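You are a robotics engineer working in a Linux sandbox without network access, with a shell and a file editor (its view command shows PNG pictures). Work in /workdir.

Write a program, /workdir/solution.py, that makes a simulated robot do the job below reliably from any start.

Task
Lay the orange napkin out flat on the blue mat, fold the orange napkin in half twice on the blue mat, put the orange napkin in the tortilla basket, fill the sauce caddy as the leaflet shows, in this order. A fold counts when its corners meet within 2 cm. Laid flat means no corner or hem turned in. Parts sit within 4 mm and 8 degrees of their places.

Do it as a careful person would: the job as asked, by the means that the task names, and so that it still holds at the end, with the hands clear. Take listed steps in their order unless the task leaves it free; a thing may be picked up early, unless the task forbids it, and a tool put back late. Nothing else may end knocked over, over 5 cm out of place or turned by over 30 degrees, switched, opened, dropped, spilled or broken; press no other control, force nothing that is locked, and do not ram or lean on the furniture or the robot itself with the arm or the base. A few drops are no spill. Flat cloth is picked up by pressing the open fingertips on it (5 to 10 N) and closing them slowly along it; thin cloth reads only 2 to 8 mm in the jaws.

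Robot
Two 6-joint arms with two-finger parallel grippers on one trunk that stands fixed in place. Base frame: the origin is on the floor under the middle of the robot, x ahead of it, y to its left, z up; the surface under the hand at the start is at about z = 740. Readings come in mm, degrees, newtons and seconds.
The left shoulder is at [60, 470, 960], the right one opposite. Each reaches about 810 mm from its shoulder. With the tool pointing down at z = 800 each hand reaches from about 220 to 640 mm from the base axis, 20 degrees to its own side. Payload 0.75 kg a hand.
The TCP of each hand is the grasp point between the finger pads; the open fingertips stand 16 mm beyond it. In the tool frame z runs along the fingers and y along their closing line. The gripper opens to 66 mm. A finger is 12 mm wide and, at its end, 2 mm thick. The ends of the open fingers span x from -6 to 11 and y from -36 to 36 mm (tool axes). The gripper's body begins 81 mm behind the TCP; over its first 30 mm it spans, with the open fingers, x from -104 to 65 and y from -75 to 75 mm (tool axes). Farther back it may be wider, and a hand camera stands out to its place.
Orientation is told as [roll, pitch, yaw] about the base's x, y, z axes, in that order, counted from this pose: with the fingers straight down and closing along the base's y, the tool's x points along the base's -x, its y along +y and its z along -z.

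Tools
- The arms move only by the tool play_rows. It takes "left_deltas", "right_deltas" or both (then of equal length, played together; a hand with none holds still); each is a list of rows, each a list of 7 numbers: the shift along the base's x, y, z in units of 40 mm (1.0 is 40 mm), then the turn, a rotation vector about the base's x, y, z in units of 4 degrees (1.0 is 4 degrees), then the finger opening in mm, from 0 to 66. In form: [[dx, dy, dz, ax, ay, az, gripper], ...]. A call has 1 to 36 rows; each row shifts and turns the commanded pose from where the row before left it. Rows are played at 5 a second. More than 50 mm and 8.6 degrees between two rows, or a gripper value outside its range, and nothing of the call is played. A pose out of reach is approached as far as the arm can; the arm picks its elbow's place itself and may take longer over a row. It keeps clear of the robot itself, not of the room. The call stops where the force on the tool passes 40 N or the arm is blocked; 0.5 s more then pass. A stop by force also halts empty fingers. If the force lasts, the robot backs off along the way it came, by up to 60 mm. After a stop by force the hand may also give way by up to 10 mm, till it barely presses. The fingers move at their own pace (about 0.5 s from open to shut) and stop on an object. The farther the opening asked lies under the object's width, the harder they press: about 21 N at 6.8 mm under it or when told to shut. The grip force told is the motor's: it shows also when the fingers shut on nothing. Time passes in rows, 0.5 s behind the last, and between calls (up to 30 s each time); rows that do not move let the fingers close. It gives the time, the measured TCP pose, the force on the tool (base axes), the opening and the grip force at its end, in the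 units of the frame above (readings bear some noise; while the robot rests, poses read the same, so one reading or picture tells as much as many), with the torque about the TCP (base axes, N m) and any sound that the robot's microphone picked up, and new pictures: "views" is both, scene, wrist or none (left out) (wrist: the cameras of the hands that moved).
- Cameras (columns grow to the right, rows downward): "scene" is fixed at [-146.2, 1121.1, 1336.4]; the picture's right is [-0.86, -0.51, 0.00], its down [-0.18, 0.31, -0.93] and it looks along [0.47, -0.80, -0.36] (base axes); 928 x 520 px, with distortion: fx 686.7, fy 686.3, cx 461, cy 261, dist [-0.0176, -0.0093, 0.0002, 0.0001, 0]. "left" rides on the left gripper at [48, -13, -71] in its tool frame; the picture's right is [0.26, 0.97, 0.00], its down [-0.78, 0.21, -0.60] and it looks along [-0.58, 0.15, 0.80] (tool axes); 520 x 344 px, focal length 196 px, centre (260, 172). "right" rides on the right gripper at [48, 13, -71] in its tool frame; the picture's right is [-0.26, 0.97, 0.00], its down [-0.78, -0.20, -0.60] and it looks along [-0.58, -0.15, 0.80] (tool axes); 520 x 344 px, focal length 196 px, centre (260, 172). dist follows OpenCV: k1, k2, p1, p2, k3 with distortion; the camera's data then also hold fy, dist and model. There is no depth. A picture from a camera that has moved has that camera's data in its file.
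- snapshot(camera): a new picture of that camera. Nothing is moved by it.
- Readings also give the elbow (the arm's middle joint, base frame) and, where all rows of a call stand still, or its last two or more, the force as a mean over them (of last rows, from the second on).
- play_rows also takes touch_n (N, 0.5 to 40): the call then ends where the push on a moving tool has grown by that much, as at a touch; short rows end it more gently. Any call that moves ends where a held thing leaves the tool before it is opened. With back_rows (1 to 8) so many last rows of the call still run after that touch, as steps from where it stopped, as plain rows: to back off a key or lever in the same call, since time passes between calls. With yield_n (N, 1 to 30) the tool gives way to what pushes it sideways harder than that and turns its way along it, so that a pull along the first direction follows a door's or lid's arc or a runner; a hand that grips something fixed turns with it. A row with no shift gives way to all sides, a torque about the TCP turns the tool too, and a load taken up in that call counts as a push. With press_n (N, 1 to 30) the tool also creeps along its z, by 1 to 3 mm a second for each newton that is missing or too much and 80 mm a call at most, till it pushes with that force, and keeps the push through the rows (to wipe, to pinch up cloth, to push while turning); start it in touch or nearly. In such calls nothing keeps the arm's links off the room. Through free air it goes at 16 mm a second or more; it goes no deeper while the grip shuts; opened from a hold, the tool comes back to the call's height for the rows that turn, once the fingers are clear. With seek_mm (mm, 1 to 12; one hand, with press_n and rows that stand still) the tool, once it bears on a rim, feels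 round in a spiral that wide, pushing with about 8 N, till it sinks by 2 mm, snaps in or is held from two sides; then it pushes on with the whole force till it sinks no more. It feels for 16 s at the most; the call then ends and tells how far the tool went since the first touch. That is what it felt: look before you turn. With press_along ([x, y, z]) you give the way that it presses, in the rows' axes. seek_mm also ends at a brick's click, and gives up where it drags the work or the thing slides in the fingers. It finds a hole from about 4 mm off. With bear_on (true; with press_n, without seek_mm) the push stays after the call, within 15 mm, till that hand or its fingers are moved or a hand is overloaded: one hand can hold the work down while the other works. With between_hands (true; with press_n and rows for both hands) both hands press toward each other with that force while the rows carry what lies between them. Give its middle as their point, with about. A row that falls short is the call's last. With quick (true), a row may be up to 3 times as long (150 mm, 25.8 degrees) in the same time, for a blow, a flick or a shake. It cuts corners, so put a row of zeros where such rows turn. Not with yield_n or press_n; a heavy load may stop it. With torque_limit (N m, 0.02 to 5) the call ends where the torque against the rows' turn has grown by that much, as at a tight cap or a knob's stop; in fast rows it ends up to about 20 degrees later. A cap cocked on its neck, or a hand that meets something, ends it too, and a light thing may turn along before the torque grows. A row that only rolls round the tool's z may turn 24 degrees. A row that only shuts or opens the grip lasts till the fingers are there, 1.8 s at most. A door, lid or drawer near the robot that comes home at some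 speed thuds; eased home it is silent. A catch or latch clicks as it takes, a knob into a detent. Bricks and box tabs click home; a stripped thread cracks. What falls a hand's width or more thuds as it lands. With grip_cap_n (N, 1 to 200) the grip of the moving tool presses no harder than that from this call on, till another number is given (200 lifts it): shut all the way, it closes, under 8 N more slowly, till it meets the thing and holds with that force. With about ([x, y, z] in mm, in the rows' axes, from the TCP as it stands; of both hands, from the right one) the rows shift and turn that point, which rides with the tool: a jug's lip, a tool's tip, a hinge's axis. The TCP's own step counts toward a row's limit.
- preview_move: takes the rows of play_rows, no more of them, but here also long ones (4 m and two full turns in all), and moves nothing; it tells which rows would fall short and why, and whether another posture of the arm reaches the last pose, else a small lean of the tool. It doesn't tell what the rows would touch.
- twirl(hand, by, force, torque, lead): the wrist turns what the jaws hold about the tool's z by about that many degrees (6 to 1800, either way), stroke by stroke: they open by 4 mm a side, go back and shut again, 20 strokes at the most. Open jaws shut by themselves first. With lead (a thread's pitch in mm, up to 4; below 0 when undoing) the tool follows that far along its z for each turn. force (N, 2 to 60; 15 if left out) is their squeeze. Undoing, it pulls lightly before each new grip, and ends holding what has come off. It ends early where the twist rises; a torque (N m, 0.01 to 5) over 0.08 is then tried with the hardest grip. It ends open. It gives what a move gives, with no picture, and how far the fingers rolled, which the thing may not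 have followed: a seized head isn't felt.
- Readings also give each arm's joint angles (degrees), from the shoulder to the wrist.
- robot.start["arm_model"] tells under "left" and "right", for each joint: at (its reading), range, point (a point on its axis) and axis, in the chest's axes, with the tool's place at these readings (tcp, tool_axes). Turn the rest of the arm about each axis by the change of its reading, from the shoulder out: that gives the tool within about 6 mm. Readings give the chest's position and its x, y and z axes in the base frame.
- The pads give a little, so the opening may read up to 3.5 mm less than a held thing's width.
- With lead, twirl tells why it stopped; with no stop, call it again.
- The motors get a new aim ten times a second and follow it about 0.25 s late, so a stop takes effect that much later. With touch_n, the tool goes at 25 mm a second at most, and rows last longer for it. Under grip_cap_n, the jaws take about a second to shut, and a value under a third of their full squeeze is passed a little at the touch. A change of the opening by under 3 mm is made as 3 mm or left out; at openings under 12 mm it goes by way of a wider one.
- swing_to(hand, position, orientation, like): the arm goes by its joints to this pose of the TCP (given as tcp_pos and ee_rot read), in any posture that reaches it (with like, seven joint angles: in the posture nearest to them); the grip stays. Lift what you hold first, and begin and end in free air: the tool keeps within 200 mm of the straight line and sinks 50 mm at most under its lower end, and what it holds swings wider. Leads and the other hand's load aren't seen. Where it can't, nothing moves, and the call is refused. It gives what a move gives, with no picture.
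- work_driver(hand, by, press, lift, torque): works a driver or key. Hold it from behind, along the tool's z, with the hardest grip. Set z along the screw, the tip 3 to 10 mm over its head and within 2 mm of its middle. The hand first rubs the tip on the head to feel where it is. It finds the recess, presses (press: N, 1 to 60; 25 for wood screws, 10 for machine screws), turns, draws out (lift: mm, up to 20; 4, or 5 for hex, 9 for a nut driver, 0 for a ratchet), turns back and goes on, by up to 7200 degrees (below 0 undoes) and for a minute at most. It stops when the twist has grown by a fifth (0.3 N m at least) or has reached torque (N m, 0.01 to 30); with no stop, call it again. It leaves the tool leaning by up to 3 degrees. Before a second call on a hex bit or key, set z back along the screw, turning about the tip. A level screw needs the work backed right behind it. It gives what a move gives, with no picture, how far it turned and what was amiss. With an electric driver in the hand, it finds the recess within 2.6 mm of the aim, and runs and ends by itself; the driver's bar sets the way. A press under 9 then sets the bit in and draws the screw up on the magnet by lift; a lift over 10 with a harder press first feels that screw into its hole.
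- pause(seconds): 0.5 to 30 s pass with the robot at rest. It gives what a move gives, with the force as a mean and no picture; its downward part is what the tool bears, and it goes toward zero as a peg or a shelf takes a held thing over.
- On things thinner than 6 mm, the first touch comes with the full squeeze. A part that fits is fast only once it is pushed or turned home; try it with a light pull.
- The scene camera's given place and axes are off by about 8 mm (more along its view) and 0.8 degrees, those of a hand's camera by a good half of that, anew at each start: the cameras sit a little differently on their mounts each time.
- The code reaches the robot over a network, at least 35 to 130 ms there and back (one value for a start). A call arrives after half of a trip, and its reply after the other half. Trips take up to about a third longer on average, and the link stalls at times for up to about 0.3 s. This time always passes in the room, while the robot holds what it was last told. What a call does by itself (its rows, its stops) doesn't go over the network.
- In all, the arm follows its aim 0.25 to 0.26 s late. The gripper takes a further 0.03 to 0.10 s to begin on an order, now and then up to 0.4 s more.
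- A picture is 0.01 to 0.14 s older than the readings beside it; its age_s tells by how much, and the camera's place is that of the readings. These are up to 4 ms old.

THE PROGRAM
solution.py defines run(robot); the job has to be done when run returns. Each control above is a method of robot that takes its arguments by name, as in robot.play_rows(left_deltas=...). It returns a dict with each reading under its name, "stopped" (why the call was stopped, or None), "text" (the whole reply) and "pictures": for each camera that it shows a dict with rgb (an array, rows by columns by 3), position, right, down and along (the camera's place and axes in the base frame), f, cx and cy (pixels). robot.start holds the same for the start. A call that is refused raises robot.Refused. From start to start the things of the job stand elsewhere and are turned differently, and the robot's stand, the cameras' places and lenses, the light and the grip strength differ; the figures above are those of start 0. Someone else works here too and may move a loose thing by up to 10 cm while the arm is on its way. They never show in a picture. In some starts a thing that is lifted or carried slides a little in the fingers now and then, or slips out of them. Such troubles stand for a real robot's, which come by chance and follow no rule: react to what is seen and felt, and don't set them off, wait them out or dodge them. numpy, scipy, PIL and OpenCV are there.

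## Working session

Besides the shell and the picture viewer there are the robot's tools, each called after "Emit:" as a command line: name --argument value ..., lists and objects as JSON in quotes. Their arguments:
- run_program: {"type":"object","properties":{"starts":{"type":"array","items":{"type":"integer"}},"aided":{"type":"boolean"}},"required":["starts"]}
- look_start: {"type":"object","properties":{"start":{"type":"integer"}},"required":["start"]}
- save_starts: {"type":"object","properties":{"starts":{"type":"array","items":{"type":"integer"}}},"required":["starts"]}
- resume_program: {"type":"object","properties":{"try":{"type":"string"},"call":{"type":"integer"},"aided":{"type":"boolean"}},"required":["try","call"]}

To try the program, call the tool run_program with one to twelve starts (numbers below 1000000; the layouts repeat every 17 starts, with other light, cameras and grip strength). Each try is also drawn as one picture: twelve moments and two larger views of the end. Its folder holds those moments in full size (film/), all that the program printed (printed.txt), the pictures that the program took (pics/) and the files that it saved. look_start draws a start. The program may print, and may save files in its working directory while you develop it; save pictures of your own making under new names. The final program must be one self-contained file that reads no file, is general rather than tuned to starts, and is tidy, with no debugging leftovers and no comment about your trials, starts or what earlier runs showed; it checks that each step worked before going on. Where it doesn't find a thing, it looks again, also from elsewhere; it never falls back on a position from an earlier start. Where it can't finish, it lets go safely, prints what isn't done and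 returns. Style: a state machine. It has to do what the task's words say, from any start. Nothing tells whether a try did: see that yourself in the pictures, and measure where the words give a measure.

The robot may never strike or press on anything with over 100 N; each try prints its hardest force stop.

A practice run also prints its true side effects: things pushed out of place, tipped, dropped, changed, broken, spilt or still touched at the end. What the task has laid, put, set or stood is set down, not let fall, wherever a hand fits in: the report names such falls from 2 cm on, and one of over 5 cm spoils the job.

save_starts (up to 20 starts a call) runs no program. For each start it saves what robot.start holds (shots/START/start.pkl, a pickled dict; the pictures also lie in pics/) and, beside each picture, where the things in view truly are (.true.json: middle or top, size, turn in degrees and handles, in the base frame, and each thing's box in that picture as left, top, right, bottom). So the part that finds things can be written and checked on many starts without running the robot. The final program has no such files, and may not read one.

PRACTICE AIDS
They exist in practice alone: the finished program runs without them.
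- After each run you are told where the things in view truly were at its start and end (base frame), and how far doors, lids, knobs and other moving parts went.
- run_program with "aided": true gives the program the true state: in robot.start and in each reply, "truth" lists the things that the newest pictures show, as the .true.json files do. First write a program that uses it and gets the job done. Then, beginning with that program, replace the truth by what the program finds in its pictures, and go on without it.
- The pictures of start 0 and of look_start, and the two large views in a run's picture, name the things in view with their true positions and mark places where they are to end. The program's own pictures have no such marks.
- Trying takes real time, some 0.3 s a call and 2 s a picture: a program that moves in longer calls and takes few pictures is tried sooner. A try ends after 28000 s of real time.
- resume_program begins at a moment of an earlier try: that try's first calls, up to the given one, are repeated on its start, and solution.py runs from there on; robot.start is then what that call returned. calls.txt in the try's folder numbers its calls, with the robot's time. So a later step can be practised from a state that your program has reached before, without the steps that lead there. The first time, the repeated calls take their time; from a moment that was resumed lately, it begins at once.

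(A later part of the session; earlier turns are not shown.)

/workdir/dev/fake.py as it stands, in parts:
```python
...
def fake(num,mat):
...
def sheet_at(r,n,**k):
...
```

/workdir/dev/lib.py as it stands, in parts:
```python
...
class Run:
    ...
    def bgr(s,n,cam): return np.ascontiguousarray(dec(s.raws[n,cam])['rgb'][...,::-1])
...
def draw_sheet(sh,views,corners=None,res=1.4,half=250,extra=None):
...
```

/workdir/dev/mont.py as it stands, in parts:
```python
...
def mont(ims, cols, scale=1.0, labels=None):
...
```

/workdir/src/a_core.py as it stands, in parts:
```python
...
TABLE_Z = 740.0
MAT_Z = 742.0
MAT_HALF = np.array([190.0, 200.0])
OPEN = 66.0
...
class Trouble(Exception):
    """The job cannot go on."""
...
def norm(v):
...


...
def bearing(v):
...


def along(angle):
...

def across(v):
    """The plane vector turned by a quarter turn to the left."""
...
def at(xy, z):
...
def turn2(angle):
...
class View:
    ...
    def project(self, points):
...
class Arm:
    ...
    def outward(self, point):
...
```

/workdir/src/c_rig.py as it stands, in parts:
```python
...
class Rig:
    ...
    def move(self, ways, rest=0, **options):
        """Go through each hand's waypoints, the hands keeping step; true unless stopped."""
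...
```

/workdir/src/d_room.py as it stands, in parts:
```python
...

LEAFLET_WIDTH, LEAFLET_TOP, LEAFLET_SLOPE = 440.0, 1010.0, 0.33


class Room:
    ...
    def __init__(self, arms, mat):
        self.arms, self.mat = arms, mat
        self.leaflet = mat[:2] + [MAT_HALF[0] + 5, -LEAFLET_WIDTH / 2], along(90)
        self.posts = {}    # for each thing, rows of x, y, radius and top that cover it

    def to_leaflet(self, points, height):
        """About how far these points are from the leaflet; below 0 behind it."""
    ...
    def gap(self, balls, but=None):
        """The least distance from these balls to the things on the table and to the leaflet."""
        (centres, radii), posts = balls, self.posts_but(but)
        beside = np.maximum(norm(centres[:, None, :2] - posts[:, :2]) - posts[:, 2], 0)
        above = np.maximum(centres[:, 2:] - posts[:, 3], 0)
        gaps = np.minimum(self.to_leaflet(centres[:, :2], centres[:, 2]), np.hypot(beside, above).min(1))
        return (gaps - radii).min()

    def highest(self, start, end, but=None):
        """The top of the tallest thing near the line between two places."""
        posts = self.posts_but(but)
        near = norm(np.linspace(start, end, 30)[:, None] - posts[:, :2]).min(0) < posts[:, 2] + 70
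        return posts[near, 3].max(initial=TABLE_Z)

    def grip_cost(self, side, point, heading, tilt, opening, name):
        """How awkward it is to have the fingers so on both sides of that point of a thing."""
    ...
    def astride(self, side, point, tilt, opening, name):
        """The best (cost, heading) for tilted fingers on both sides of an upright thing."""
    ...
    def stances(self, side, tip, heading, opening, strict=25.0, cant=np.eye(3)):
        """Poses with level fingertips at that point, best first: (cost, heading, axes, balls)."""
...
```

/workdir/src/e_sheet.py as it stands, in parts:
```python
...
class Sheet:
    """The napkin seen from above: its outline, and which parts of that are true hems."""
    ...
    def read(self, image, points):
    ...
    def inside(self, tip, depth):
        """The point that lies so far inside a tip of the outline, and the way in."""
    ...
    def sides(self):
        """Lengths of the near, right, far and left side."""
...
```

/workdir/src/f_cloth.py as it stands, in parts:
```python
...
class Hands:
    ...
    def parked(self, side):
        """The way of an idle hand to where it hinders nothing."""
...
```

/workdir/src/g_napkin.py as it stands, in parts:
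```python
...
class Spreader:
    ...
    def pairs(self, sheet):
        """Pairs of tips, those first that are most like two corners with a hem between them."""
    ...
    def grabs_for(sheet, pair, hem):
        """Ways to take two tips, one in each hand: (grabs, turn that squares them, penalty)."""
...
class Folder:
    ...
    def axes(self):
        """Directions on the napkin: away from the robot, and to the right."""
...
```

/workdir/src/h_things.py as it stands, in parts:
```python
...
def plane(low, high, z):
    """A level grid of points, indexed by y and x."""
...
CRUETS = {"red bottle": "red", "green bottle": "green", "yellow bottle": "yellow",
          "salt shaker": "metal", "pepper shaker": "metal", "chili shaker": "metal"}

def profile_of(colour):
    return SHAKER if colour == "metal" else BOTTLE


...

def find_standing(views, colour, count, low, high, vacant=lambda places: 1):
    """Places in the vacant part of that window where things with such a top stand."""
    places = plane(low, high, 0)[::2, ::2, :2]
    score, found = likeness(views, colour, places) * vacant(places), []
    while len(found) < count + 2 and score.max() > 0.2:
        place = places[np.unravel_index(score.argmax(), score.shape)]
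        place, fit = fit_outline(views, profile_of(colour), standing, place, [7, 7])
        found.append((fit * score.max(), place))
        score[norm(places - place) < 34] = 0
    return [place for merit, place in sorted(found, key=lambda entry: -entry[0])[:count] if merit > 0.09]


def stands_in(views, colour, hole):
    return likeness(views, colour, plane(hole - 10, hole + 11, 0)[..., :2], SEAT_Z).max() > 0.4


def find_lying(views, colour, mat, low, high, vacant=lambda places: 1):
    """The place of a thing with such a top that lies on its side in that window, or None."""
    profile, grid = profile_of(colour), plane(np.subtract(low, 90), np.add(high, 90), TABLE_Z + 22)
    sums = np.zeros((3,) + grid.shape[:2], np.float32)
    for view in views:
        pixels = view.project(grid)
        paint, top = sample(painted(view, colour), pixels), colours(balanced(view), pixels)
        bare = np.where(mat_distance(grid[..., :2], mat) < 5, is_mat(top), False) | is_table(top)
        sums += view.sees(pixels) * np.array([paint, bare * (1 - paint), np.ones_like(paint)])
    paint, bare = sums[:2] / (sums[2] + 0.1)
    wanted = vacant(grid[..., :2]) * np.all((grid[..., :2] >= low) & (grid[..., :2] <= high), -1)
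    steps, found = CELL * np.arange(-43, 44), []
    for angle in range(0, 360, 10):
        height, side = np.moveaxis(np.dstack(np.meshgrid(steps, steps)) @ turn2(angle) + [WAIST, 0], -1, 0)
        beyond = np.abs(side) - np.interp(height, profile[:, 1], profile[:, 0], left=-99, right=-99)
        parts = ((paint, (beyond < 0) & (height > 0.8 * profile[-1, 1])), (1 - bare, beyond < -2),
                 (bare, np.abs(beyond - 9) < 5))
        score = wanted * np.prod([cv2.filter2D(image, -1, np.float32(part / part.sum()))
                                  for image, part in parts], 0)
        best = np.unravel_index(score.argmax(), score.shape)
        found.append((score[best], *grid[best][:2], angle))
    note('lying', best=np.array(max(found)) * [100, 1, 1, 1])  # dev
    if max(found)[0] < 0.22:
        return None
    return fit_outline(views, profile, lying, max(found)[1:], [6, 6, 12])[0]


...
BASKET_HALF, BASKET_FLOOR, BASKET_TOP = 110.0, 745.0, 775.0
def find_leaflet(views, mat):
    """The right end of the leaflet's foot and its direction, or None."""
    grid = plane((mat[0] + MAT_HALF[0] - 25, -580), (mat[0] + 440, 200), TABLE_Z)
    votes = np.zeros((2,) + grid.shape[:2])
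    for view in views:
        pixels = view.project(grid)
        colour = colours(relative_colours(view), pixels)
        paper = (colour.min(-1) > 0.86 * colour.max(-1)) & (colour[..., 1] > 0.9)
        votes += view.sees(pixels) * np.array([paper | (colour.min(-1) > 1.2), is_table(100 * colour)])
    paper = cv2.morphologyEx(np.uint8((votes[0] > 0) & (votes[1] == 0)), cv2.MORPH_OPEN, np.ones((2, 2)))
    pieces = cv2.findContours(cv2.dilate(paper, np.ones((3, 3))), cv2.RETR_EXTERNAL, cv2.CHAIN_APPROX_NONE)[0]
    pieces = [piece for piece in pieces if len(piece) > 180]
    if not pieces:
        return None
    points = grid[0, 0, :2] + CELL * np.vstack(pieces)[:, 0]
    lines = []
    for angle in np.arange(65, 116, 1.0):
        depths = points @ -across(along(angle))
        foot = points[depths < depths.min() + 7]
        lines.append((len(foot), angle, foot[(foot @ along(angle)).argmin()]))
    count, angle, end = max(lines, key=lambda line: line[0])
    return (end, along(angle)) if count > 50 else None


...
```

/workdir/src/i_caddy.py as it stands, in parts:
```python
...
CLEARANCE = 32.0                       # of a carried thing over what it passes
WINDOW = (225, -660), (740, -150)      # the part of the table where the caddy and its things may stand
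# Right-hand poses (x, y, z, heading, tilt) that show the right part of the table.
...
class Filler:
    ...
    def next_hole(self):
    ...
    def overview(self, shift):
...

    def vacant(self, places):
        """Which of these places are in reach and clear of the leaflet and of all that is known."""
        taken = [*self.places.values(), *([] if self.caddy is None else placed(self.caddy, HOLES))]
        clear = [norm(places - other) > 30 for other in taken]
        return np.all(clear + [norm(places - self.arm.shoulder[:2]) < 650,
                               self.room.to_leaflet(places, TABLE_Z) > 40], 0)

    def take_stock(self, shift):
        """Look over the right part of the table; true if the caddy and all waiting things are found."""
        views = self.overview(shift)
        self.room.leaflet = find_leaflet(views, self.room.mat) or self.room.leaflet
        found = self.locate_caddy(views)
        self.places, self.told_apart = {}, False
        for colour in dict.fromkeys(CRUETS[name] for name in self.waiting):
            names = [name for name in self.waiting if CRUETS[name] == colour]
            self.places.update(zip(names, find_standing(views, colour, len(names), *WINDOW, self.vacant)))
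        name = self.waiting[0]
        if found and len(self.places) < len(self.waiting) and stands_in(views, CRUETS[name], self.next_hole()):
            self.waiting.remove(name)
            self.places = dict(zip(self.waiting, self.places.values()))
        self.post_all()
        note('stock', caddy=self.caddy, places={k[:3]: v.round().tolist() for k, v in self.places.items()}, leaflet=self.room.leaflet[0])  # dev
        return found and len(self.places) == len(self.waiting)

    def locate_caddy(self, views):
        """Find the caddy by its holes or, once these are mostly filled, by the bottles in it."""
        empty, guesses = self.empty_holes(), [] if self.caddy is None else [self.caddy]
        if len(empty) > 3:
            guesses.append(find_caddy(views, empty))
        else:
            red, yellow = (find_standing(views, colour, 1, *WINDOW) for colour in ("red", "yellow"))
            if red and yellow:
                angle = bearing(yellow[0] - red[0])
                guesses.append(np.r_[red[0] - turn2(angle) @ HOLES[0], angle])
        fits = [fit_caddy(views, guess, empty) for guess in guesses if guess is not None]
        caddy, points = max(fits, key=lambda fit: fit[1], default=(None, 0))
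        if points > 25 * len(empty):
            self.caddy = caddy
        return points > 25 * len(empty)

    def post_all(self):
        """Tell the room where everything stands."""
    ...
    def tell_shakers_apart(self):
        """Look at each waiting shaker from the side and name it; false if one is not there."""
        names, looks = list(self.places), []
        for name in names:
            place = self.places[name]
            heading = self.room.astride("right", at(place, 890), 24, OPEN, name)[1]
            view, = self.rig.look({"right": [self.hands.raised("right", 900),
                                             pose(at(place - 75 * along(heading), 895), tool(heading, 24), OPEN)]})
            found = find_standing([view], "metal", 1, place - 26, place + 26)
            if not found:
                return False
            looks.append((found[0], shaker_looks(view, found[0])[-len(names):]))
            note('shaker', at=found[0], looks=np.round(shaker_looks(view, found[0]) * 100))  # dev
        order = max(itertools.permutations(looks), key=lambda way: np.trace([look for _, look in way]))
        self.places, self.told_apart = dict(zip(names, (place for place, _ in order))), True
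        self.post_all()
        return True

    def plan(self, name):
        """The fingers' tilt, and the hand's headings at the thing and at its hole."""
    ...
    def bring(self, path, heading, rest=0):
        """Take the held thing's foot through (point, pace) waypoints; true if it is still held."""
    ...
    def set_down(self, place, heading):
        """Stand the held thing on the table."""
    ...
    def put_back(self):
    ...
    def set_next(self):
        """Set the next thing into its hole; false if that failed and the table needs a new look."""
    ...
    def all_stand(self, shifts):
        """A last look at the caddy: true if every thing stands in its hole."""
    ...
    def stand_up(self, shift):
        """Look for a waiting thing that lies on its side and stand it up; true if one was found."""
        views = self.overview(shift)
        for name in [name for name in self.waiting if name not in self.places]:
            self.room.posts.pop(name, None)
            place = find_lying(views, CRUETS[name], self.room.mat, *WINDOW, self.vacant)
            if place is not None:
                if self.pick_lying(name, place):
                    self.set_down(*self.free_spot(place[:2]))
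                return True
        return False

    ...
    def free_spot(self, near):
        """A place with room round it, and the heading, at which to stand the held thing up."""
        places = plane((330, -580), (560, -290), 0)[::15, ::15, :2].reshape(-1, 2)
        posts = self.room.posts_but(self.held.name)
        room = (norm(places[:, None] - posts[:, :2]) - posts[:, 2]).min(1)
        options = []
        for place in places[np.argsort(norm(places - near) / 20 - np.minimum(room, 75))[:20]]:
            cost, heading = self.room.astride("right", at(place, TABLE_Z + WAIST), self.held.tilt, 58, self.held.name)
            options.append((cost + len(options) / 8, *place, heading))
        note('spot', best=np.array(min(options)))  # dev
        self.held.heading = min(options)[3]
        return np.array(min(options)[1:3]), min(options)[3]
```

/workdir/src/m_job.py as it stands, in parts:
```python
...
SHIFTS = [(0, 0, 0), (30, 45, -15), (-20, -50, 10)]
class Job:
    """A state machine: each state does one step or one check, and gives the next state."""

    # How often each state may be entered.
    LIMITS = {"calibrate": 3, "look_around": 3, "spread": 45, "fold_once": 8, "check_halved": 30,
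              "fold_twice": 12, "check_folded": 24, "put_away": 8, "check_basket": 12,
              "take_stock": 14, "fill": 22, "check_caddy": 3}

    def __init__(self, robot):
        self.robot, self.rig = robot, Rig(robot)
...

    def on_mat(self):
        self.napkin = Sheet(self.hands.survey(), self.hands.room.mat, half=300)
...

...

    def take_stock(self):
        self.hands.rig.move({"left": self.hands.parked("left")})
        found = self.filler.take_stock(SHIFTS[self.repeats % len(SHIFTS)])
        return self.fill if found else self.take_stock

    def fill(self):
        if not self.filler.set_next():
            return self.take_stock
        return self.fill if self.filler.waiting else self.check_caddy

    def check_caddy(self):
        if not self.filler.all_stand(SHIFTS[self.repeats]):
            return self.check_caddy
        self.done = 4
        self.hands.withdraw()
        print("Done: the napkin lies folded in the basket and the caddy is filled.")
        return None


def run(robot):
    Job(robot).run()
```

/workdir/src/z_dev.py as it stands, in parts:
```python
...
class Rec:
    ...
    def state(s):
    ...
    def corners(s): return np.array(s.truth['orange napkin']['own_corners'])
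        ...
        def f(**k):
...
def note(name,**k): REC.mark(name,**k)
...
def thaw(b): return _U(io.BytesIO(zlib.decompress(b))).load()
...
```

```bash
cd /workdir; python3 - <<'E'
def rep(a,b):
    global s
    assert s.count(a)>=1,a
    s=s.replace(a,b,1)
p='src/d_room.py'; s=open(p).read()
rep('''    def highest(self''','''    def blank_out(self, views, names):
        """Mark the leaflet and the named things as not seen in these views."""
        (end, direction), circle = self.leaflet, along(np.arange(0, 360, 30)).T
        lean = at(-LEAFLET_SLOPE * across(direction), 1) * (LEAFLET_TOP - TABLE_Z)
        solids = [[at(end + (first + width) * direction + 8 * across(direction), TABLE_Z) + rise * lean
                   for width in (0, 40) for rise in (0, 1)] for first in np.arange(-20, LEAFLET_WIDTH, 40)]
        solids += [[at(post[:2] + (post[2] + 5) * way, z) for way in circle for z in (TABLE_Z, post[3] + 5)]
                   for name in names for post in np.array(self.posts.get(name, []))]
        for view, solid in itertools.product(views, solids):
            if ((solid - view.position) @ view.axes[:, 2]).min() > 30:
                cv2.fillConvexPoly(view.free, cv2.convexHull(np.int32(view.project(solid))), 0)

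    def highest(self''')
open(p,'w').write(s)
p='src/h_things.py'; s=open(p).read()
rep('SEAT_Z).max() > 0.4','SEAT_Z).max() > 0.3')
rep('''    return [place for merit, place in sorted(found''','''    if count == 3 or high[0] - low[0] > 100: MERITS.append([round(100 * m) for m, _ in found])  # dev
    return [place for merit, place in sorted(found''')
rep('def profile_of','MERITS = []  # dev\ndef profile_of')
rep('''def find_lying(views, colour, mat, low, high, vacant=lambda places: 1):''','''def find_lying(views, colour, mat, low, high):''')
rep('wanted = vacant(grid[..., :2]) * np.all(','wanted = np.all(')
open(p,'w').write(s)
p='src/i_caddy.py'; s=open(p).read()
a=s.index('    def vacant(self'); b=s.index('    def locate_caddy')
s=s[:a]+'''    def vacant(self, places):
        """Which of these places are in reach and clear of the things found so far."""
        clear = [norm(places - other) > 30 for other in self.places.values()]
        return np.all(clear + [norm(places - self.arm.shoulder[:2]) < 650], 0)

    def take_stock(self, shift):
        """Look over the right part of the table; true if the caddy and all waiting things are found."""
        views = self.overview(shift)
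        self.room.leaflet = find_leaflet(views, self.room.mat) or self.room.leaflet
        found = self.locate_caddy(views)
        if found and stands_in(views, CRUETS[self.waiting[0]], self.next_hole()):
            self.waiting.pop(0)
        self.places, self.told_apart = {}, False
        self.post_all()
        self.room.blank_out(views, ["caddy", *CRUETS])
        for colour in dict.fromkeys(CRUETS[name] for name in self.waiting):
            names = [name for name in self.waiting if CRUETS[name] == colour]
            self.places.update(zip(names, find_standing(views, colour, len(names), *WINDOW, self.vacant)))
        self.post_all()
        note('stock', caddy=self.caddy, places={k[:3]: v.round().tolist() for k, v in self.places.items()}, leaflet=self.room.leaflet[0], merits=str(MERITS[-4:]))  # dev
        return found and len(self.places) == len(self.waiting)

'''+s[b:]
rep('''        views = self.overview(shift)
        for name in [name for name in self.waiting if name not in self.places]:
            self.room.posts.pop(name, None)
            place = find_lying(views, CRUETS[name], self.room.mat, *WINDOW, self.vacant)
''','''        views = self.overview(shift)
        self.post_all()
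        self.room.blank_out(views, ["caddy", *CRUETS])
        for name in [name for name in self.waiting if name not in self.places]:
            place = find_lying(views, CRUETS[name], self.room.mat, *WINDOW)
''')
open(p,'w').write(s)
E
cat > dev/t29.py <<'E'
exec(open('/workdir/dev/fake.py').read())
globals()['note']=lambda n,**k: print('L%.0f'%k['best'][0],end=' ') if n=='lying' else None
for s in range(20,32):
    r=Run(f'026_start{s}')
    S=[(n,k) for n,k in r.marks if k['name']=='state' and k['to'] in('look_around','take_stock')]
    for n0,k in S[:1]+S[2:][-1:]:
        job=thaw(k['_job']); f=job.filler; X=[x for x in r.raws if x[0]>n0 and x[1]=='right'][:4]
        if len(X)<4: continue
        f.overview=lambda sh: [r.view(*x) for x in X]; MERITS.clear(); ok=f.take_stock(0)
        print(s,n0,ok,len(f.waiting),MERITS,end=' ')
        V=f.overview(0); f.room.blank_out(V,['caddy',*CRUETS])
        for c in('red','green','yellow','metal'): find_lying(V,c,r.mat,*WINDOW)
        print()
E
python3 dev/t29.py | sed 's/, /,/g'
```

```text
20 18 True 6 [[25],[28],[36],[37,35,35,5,4]] L-0 L-0 L5 L16 
21 18 True 6 [[29],[25],[41],[33,33,32,3,5]] L-0 L-0 L6 L40 
21 279 True 3 [[36],[41,9],[33,31,32,3,5]] L-0 L-0 L7 L39 
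22 18 True 6 [[25],[29],[35],[41,42,39,2,4]] L-0 L-0 L7 L28 
22 388 True 2 [[31,10],[50],[42,36,30,8]] L0 L0 L5 L28 
23 18 True 6 [[29],[22],[34],[46,40,34,16,10]] L-0 L0 L14 L32 
24 18 True 6 [[30],[37],[40],[34,38,35,18,4]] L0 L0 L12 L38 
24 307 True 3 [[40],[35],[37,38,43,18,2]] L15 L0 L17 L34 
25 18 True 6 [[27],[23],[39],[40,29,45,3,5]] L-0 L-0 L7 L35 
26 18 True 6 [[27],[26],[35],[37,35,36,20,3]] L-0 L1 L7 L46 
26 365 True 2 [[36],[44],[36,34,17,8]] L9 L0 L17 L46 
27 18 True 6 [[27],[31],[38],[31,39,43,5,5]] L0 L0 L4 L27 
27 296 True 2 [[38],[34,11],[41,29,5,3]] L6 L-0 L12 L18 
28 18 True 6 [[24],[26,6],[41],[35,36,32]] L0 L0 L8 L1 
28 239 True 4 [[37],[35,31,32]] L13 L0 L7 L5 
29 18 True 6 [[28],[34],[44],[40,29,39]] L0 L1 L11 L7 
30 18 True 6 [[24],[27],[29],[33,33,38]] L0 L0 L7 L2 
30 293 True 4 [[31],[34,32,41]] L7 L-0 L8 L3 
31 18 True 6 [[26],[27],[43],[36,40,34,5,2]] L0 L0 L7 L22 
31 281 True 1 [[37,13],[50,14],[25,24,21]] L15 L2 L8 L30 
```

```bash
cd /workdir; cat > dev/t30.py <<'E'
exec(open('/workdir/dev/fake.py').read())
B=[]
globals()['note']=lambda n,**k: B.append(k['best']) if n=='lying' else None
I=[];Lb=[]
for s,i in((26,0),(31,-1),(21,0)):
    r=Run(f'026_start{s}')
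    n0,k=[(n,k) for n,k in r.marks if k['name']=='state' and k['to'] in('look_around','take_stock')][i]
    job=thaw(k['_job']); f=job.filler; X=[x for x in r.raws if x[0]>n0 and x[1]=='right'][:4]
    f.overview=lambda sh: [r.view(*x) for x in X]; f.take_stock(0)
    V=f.overview(0); f.room.blank_out(V,['caddy',*CRUETS]); find_lying(V,'metal',r.mat,*WINDOW); print(B[-1],f.places.get('chili shaker'),f.room.leaflet)
    for v in V[:2]+V[3:]:
        im=np.ascontiguousarray(v.rgb[...,::-1]); im[v.free==0]//=2; cv2.circle(im,tuple(np.int32(v.project(at(B[-1][1:3],760)))),8,(255,0,255),2); I.append(im[:240]); Lb.append(str(s))
cv2.imwrite('/workdir/tmp/a.png',mont(I,3,0.9,Lb))
E
python3 dev/t30.py
```

```text
[  46.3  615.  -396.   250. ] [ 252.4 -472.5] (array([ 620.7, -382. ]), array([0.2, 1. ]))
[  29.8  307.  -264.   130. ] [ 715.6 -425.8] (array([ 721.9, -306. ]), array([0., 1.]))
[  39.9  731.  -628.     0. ] [ 299.5 -425.2] (array([ 729.6, -452. ]), array([-0.1,  1. ]))
```

View /workdir/tmp/a.png

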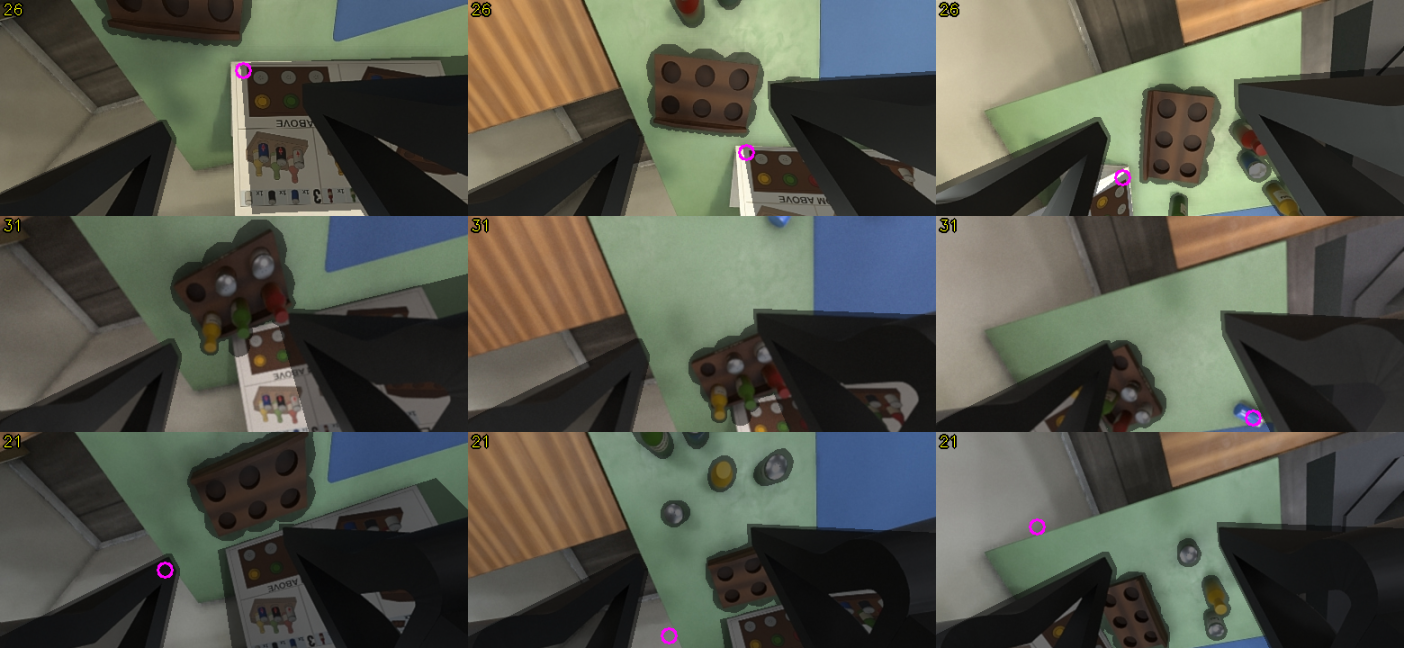

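```bash
cd /workdir; python3 - <<'E'
def rep(a,b):
    global s
    assert s.count(a)>=1,a
    s=s.replace(a,b,1)
p='src/h_things.py'; s=open(p).read()
rep('''        depths = points @ -across(along(angle))
        foot = points[depths < depths.min() + 7]
        lines.append((len(foot), angle, foot[(foot @ along(angle)).argmin()]))
    count, angle, end = max(lines, key=lambda line: line[0])
    return (end, along(angle)) if count > 50 else None''','''        depths, sides = turn2(90 - angle) @ points.T
        lines.append((np.sum(depths < depths.min() + 7), angle, depths.min(), sides[depths < depths.min() + 30].min()))
    count, angle, *end = max(lines)
    return (turn2(angle - 90) @ end, along(angle)) if count > 50 else None''')
rep('''                 (bare, np.abs(beyond - 9) < 5))''','''                 *((bare, (np.abs(beyond - 9) < 5) & (way * side > 0)) for way in (-1, 1)))''')
rep('if max(found)[0] < 0.22:','if max(found)[0] < 0.19:')
rep('if merit > 0.09]','if merit > 0.12]')
open(p,'w').write(s)
p='src/d_room.py'; s=open(p).read()
rep('np.arange(-20, LEAFLET_WIDTH, 40)','np.arange(-35, LEAFLET_WIDTH, 40)')
rep('''        self.posts = {} ''','''        self.leaflet_seen = False
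        self.posts = {} ''')
open(p,'w').write(s)
p='src/i_caddy.py'; s=open(p).read()
rep('''        self.room.leaflet = find_leaflet(views, self.room.mat) or self.room.leaflet
''','''        leaflet = None if self.room.leaflet_seen else find_leaflet(views, self.room.mat)
        if leaflet:
            self.room.leaflet, self.room.leaflet_seen = leaflet, True
''')
rep('WINDOW = (225, -660), (740, -150) ','WINDOW = (225, -625), (740, -150) ')
open(p,'w').write(s)
s=open('dev/t29.py').read()
rep("job=thaw(k['_job']); f=job.filler;","job=thaw(k['_job']); f=job.filler; f.room.leaflet_seen=n0>18; f.room.leaflet=f.room.leaflet if n0==18 else LF;")
rep("        print(s,n0,","        LF=f.room.leaflet; print(s,n0,LF[0].round(),round(bearing(LF[1])),")
open('dev/t29.py','w').write(s)
E
python3 dev/t29.py | sed 's/, /,/g'
```

```text
20 18 [ 689. -333.] 87 True 6 [[25],[28],[36],[37,34,34,5,4]] L0 L0 L2 L15 
21 18 [ 723. -456.] 95 True 6 [[29],[25],[40],[34,34,32,3,5]] L-0 L-0 L2 L12 
21 279 [ 723. -456.] 95 True 3 [[35],[41,9],[34,31,32,3,5]] L-0 L-0 L2 L12 
22 18 [ 712. -409.] 92 True 6 [[24],[29],[35],[41,43,39,2,4]] L0 L0 L3 L7 
22 388 [ 712. -409.] 92 True 2 [[30,10],[50],[42,36,3,2]] L0 L0 L2 L6 
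23 18 [ 755. -490.] 90 True 6 [[30],[23],[34],[40,45,33,17,10]] L0 L0 L6 L10 
24 18 [ 759. -475.] 91 True 6 [[23],[35],[40],[38,34,36,18,4]] L5 L0 L4 L16 
24 307 [ 759. -475.] 91 True 3 [[40],[35],[37,38,43,17,7]] L8 L0 L9 L11 
25 18 [ 695. -329.] 88 True 6 [[27],[24],[38],[40,28,45,3,5]] L-0 L-0 L4 L10 
26 18 [ 613. -387.] 76 True 6 [[28],[26],[36,6],[37,37,34,25,18]] L0 L1 L3 L19 
26 365 [ 613. -387.] 76 True 2 [[36],[44],[36,34,26,20]] L5 L0 L9 L18 
27 18 [ 720. -402.] 93 True 6 [[27],[31],[38],[39,31,43,5,3]] L-0 L-0 L2 L8 
27 296 [ 720. -402.] 93 True 2 [[38],[34,11],[41,30,6,3]] L5 L0 L6 L7 
28 18 [ 696. -472.] 89 True 6 [[24],[26,6],[41],[36,35,32]] L-0 L0 L4 L0 
28 239 [ 696. -472.] 89 True 4 [[37],[35,31,33]] L6 L0 L4 L2 
29 18 [ 665. -379.] 86 True 6 [[28],[35],[45],[40,29,39]] L0 L1 L4 L0 
30 18 [ 691. -478.] 90 True 6 [[24],[27],[29],[33,32,38]] L-0 L-0 L2 L0 
30 293 [ 691. -478.] 90 True 4 [[31],[34,32,41]] L5 L-0 L2 L3 
31 18 [ 716. -444.] 90 True 6 [[27],[27],[42],[37,35,39,5,2]] L0 L0 L2 L7 
31 281 [ 716. -444.] 90 False 1 [[37,15],[50,15],[5,2,2]] L7 L-0 L2 L23 
```

```bash
cd /workdir; python3 - <<'E'
def rep(a,b):
    global s
    assert s.count(a)>=1,a
    s=s.replace(a,b,1)
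p='src/h_things.py'; s=open(p).read()
rep('def find_lying(views, colour, mat, low, high):','def find_lying(views, colour, mat, low, high, vacant):')
rep('wanted = np.all(','wanted = vacant(grid[..., :2]) * np.all(')
rep('if max(found)[0] < 0.19:','if max(found)[0] < 0.15:')
rep('grid = plane((mat[0] + MAT_HALF[0] - 25, -580)','grid = plane((mat[0] + MAT_HALF[0] - 50, -580)')
open(p,'w').write(s)
p='src/i_caddy.py'; s=open(p).read()
rep('''        """Which of these places are in reach and clear of the things found so far."""''','''        """Which of these places are in reach, and clear of the leaflet and of the things found so far."""''')
rep('''        return np.all(clear + [norm(places - self.arm.shoulder[:2]) < 650], 0)''','''        return np.all(clear + [norm(places - self.arm.shoulder[:2]) < 650,
                               self.room.to_leaflet(places, TABLE_Z) > 45], 0)''')
rep('self.room.mat, *WINDOW)','self.room.mat, *WINDOW, self.vacant)')
open(p,'w').write(s)
s=open('dev/t29.py').read()
rep("r.mat,*WINDOW)","r.mat,*WINDOW,f.vacant)"); rep("print('L%.0f'%k['best'][0],end=' ')","print('L%.0f'%k['best'][0],*(k['best'][1:3] if k['best'][0]>9 else []),end=' ')")
rep("MERITS,end","MERITS[-1],end")
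open('dev/t29.py','w').write(s)
E
python3 dev/t29.py | sed 's/, /,/g'
```

```text
20 18 [ 689. -333.] 87 True 6 [37,34,34,5,4] L-0 L-0 L2 L6 
21 18 [ 724. -457.] 95 True 6 [34,34,32,3,5] L0 L0 L2 L11 693.0 -615.0 
21 279 [ 724. -457.] 95 True 3 [34,31,32,3,5] L-0 L-0 L2 L10 693.0 -617.0 
22 18 [ 711. -409.] 92 True 6 [41,43,39,2,4] L0 L0 L3 L6 
22 388 [ 711. -409.] 92 True 2 [42,36,3,2] L-0 L-0 L2 L6 
23 18 [ 756. -490.] 90 True 6 [40,45,33,17,10] L0 L0 L5 L10 243.0 -441.0 
24 18 [ 758. -474.] 90 True 6 [38,34,36,18,4] L3 L0 L4 L16 253.0 -441.0 
24 307 [ 758. -474.] 90 True 3 [37,38,43,17,7] L8 L0 L10 433.0 -213.0 L11 245.0 -439.0 
25 18 [ 694. -329.] 88 True 6 [40,28,45,3,5] L0 L0 L3 L10 691.0 -625.0 
26 18 [ 610. -387.] 75 True 6 [37,37,34,2,4] L-0 L0 L3 L5 
26 365 [ 610. -387.] 75 True 2 [36,34,2,2] L5 L0 L9 257.0 -165.0 L8 
27 18 [ 720. -401.] 93 True 6 [39,31,43,5,3] L-0 L-0 L1 L8 
27 296 [ 720. -401.] 93 True 2 [41,30,6,3] L5 L-0 L6 L7 
28 18 [ 697. -472.] 89 True 6 [36,35,32] L0 L0 L4 L0 
28 239 [ 697. -472.] 89 True 4 [35,31,33] L6 L0 L4 L2 
29 18 [ 664. -379.] 86 True 6 [40,29,39] L-0 L0 L4 L0 
30 18 [ 693. -481.] 91 True 6 [33,32,38] L-0 L-0 L2 L0 
30 293 [ 693. -481.] 91 True 4 [34,32,41] L5 L-0 L2 L3 
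31 18 [ 715. -444.] 90 True 6 [37,35,39,5,2] L-0 L-0 L2 L7 
31 281 [ 715. -444.] 90 False 1 [5,2,2] L7 L0 L2 L23 307.0 -263.0 
```

```bash
cd /workdir; python3 - <<'E'
def rep(a,b):
    global s
    assert s.count(a)>=1,a
    s=s.replace(a,b,1)
p='src/h_things.py'; s=open(p).read()
rep('def find_standing(views, colour, count, low, high, vacant=lambda places: 1):','def find_standing(views, colour, count, low, high, vacant=lambda places: 1, least=0.1):')
rep('if merit > 0.12]','if merit > least]'); rep('if max(found)[0] < 0.15:','if max(found)[0] < 0.17:')
open(p,'w').write(s)
p='src/i_caddy.py'; s=open(p).read()
rep('''            self.places.update(zip(names, find_standing(views, colour, len(names), *WINDOW, self.vacant)))''',
'''            least = 0.21 if colour == "metal" else 0.16
            self.places.update(zip(names, find_standing(views, colour, len(names), *WINDOW, self.vacant, least)))''')
rep('''                    self.set_down(*self.free_spot(place[:2]))
''','''                    spot, heading = self.free_spot(place[:2])
                    self.held.heading, self.held.origin = heading, (spot, heading)
                    self.bring([(at(spot, 900), 25)], heading)
                    self.put_back()
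''')
rep('''        self.held.heading = min(options)[3]
''','')
open(p,'w').write(s)
p='src/m_job.py'; s=open(p).read()
a=s.index('    def take_stock(self):'); b=s.index('        self.done = 4')
s=s[:a]+'''    def take_stock(self):
        self.rig.move({"left": self.hands.parked("left")})
        found = self.filler.take_stock(self.viewpoint("take_stock"))
        if not self.filler.waiting:
            return self.check_caddy
        return self.fill if found else self.stand_up

    def stand_up(self):
        """What does not stand on the table may have fallen over."""
        self.filler.stand_up(self.viewpoint("stand_up"))
        return self.take_stock

    def fill(self):
        if not self.filler.set_next():
            return self.take_stock
        return self.fill if self.filler.waiting else self.check_caddy

    def check_caddy(self):
        if not self.filler.all_stand(SHIFTS):
            raise Trouble("not every thing is seen standing in the caddy")
'''+s[b:]
rep('"take_stock": 14, "fill": 22, "check_caddy": 3}','"take_stock": 14, "stand_up": 6, "fill": 20, "check_caddy": 1}')
rep('''    def on_mat(self):''','''    def viewpoint(self, name):
        """Another shift of the hand for each visit of a state."""
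        return SHIFTS[(self.visits[name] - 1) % len(SHIFTS)]

    def on_mat(self):''')
open(p,'w').write(s)
E
cat > dev/t31.py <<'E'
import re,glob,numpy as np
for s in (20,21,22,24,25,30,31):
    out=[]
    for l in open(f'/workdir/runs/026_start{s}/dev.txt'):
        if l.startswith('== look st=spread'):
            m=re.search(r' C(\[\[.*?\]\]) .* o([\d.]+)',l); C=np.array(eval(m.group(1))); o=float(m.group(2))
            if o>0.88: out.append(' '.join(('F' if c[0]>C[:,0].mean() else 'n')+str(c[2]-743) for c in C)+f' x{np.sort(C[:,0])[:2].mean():.0f} o{o}')
    print(s,' | '.join(out))
E
python3 dev/t31.py
```

```text
20 n16 n18 F14 F5 x272 o0.95
21 n7 F0 F4 n11 x260 o0.96
22 F0 F0 n0 n14 x259 o0.95
24 n9 n2 F3 F0 x307 o0.91 | F0 F13 n0 n3 x305 o0.97 | n0 n0 F0 F4 x306 o0.99
25 n4 F15 F0 n0 x254 o0.97
30 
31 n11 F7 F26 n-1 x285 o0.89 | F0 n2 n0 F1 x249 o1.0 | F0 n2 n0 F0 x250 o0.96
```

```bash
cd /workdir; python3 - <<'E'
def rep(a,b):
    global s
    assert s.count(a)>=1,a
    s=s.replace(a,b,1)
p='src/d_room.py'; s=open(p).read()
rep('''        gaps = np.minimum(self.to_leaflet(centres[:, :2], centres[:, 2]), np.hypot(beside, above).min(1))
        return (gaps - radii).min()''','''        trunk = (centres[:, [0, 2]] - TRUNK).max(1)
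        return (np.min([self.to_leaflet(centres[:, :2], centres[:, 2]), np.hypot(beside, above).min(1), trunk], 0)
                - radii).min()''')
rep('"""The least distance from these balls to the things on the table and to the leaflet."""','"""The least distance from these balls to the things on the table, the leaflet and the trunk."""')
rep('1010.0, 0.33\n','1010.0, 0.33\nTRUNK = np.array([85.0, 960.0])    # its front and its top\n')
open(p,'w').write(s)
p='src/i_caddy.py'; s=open(p).read()
rep('''            heading = self.room.astride("right", at(place, 890), 24, OPEN, name)[1]
''','''            heading = min(self.arm.outward(place) + np.arange(-120, 121, 15), key=lambda way: self.room.grip_cost(
                "right", at(place - 80 * along(way), 906), way, 24, OPEN, None))
''')
open(p,'w').write(s)
E
cat > dev/t32.py <<'E'
exec(open('/workdir/dev/fake.py').read())
def jobat(r,n):
    k=[k for m,k in r.marks if k['name']=='state' and m<=n][-1]; return thaw(k['_job'])
r=Run('026_start29'); job=jobat(r,999); room=job.hands.room; print(room.leaflet,job.basket,room.mat)
n=r.at('heap')[-1]; v=r.view(n,'left'); sh=Sheet([v],np.array([640,250.]),half=220,z=MAT_Z+8); print(sh.area,sh.middle)
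for t in sh.tips:
    p,i=sh.inside(t,26); print(p.round(),len(room.stances('left',at(p,742),bearing(i),46,45)),end='; ')
print()
for s,ns in((25,(76,94,110)),(27,(75,129,172))):
    r=Run(f'026_start{s}')
    for n in ns:
        job=jobat(r,n-3); sh=sheet_at(r,n); sp=job.spreader; pair,hem=sp.pairs(sh)[0]
        print(s,n,sh.outline[list(pair)].round().tolist(),hem,sh.bend[list(pair)].round(),end=' ')
        for g,sw,pen in sp.grabs_for(sh,pair,hem):
            st=job.hands.plan(g); print('E' if g['left'].by_edge else 'N',round(sw),st and [round(x[0],1) for x in st.values()],end=' ')
        print()
E
python3 dev/t32.py
```

```text
(array([ 669., -376.]), array([0.1, 1. ])) [378. 326.   0.] [442.  -73.3  -0.2]Traceback (most recent call last):
  File "/workdir/dev/t32.py", line 5, in <module>
    n=r.at('heap')[-1]; v=r.view(n,'left'); sh=Sheet([v],np.array([640,250.]),half=220,z=MAT_Z+8); print(sh.area,sh.middle)
                          ~~~~~~^^^^^^^^^^
  File "<string>", line 42, in view
KeyError: (35, 'left')
```

```bash
cd /workdir; tail -12 runs/026_start29/dev.txt | cut -c1-260; python3 -c "
exec(open('dev/lib.py').read())
r=Run('026_start29'); cv2.imwrite('tmp/a.png',mont([r.bgr(*x) for x in list(r.raws)[-5:]],3,0.9,[str(x) for x in list(r.raws)[-5:]]))"
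```

```text
== state to=spread n=28 t=35.2 
29 play_ w6 t 38.7   l [ 349  109 1050] [  -3    0 -100] F[-5  5 -3] w66.0 r [ 356 -194 1050] [  0   3 100] F[-3 -3 -3] w66.0 C [[565,309,742],[608,185,742],[637,211,775],[667,330,741]] 0.29 
30 snaps w1 t None {'camera': 'left'}  C [[565,309,742],[608,185,742],[637,211,775],[667,330,741]] 0.29 
31 snaps w1 t None {'camera': 'right'}  C [[565,309,742],[608,185,742],[637,211,775],[667,330,741]] 0.29 
== look st=spread area=14.3 C[[565,309,742],[608,185,742],[637,211,775],[667,330,741]] P[39,104,122,123,131,157] o0.29
32 play_ w6 t 42.6   l [ 332  326 1026] [ -3  -5 -64] F[ 3 -2  2] w66.0 r [ 418 -372 1000] [ -2 -12  16] F[2 1 0] w66.0 C [[565,309,742],[608,185,742],[637,211,775],[667,330,741]] 0.29 
33 snaps w2 t None {'camera': 'right'}  C [[565,309,742],[608,185,742],[637,211,775],[667,330,741]] 0.29 
== heap area=71.1 C[[565,309,742],[608,185,742],[637,211,775],[667,330,741]] P[39,104,122,123,131,157] o0.29
34 play_ w3 t 44.5   l [ 332  328 1025] [ -3  -5 -64] F[ 3 -1  0] w66.0 r [ 497 -371  998] [ -2 -12  14] F[-4 -1 -2] w66.0 C [[565,309,742],[608,185,742],[637,211,775],[667,330,741]] 0.29 
35 snaps w1 t None {'camera': 'right'}  C [[565,309,742],[608,185,742],[637,211,775],[667,330,741]] 0.29 
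== heap area=80.4 C[[565,309,742],[608,185,742],[637,211,775],[667,330,741]] P[39,104,122,123,131,157] o0.29
36 play_ w5 t 47.4   l [ 332  328 1025] [ -3  -5 -64] F[2 0 1] w66.0 r [ 339 -335 1024] [-1 -3 65] F[3 1 1] w66.0 C [[565,309,742],[608,185,742],[637,211,775],[667,330,741]] 0.29 
```

View /workdir/tmp/a.png

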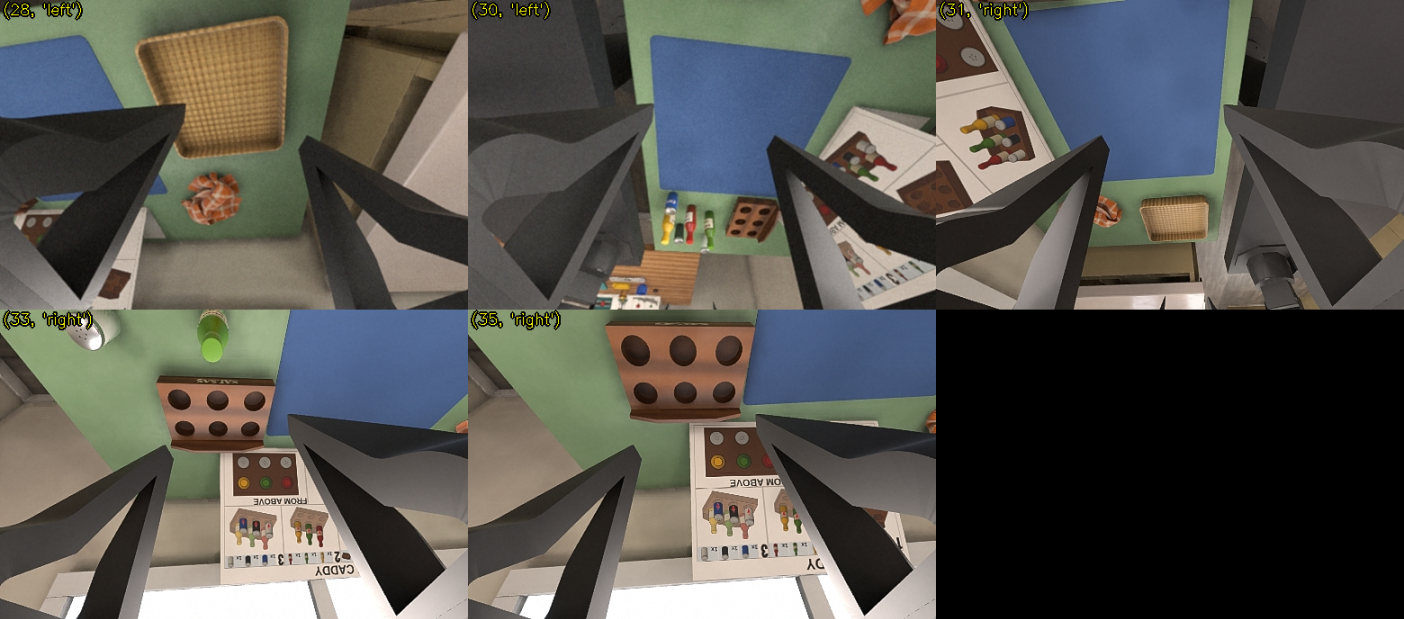

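```bash
cd /workdir; python3 - <<'E'
s=open('dev/t32.py').read()
a=s.index("r=Run('026_start29')"); b=s.index("for s,ns in")
s=s[:a]+s[b:]+'''
I=[]
for s in(20,21,22):
    r=Run(f'026_start{s}'); n=r.at('inbasket')[0]; b=jobat(r,n).basket; v=r.view(n,'left'); sh=Sheet([v],b,half=180,z=BASKET_FLOOR+4)
    I.append(draw_sheet(sh,[v],r.corners[n],res=0.7,half=140))
cv2.imwrite('/workdir/tmp/a.png',np.hstack(I))
'''
open('dev/t32.py','w').write(s)
E
python3 dev/t32.py
```

```text
25 76 [[289.0, 160.0], [293.0, -116.0]] 284.0 [72. 53.] N -1 [np.float64(0.0), np.float64(0.0)] 
25 94 [[283.0, 130.0], [321.0, -155.0]] 280.0 [86. 50.] N -8 [np.float64(0.0), np.float64(0.0)] 
25 110 [[287.0, 140.0], [318.0, -150.0]] 298.0 [87. 52.] N -6 [np.float64(0.0), np.float64(0.0)] 
27 75 [[416.0, -147.0], [318.0, 125.0]] 288.0 [29. 89.] N -20 [np.float64(0.0), np.float64(0.1)] 
27 129 [[518.0, 96.0], [254.0, 171.0]] 236.0 [92. 81.] N 106 [np.float64(0.2), np.float64(1.0)] E 106 [np.float64(0.0), np.float64(58.1)] N -74 [np.float64(0.0), np.float64(2.1)] E -74 None 
27 172 [[563.0, -103.0], [271.0, -129.0]] 272.0 [98. 75.] N 85 None E 85 None N -95 [np.float64(0.8), np.float64(0.6)] E -95 [np.float64(15.0), np.float64(0.2)] 
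```

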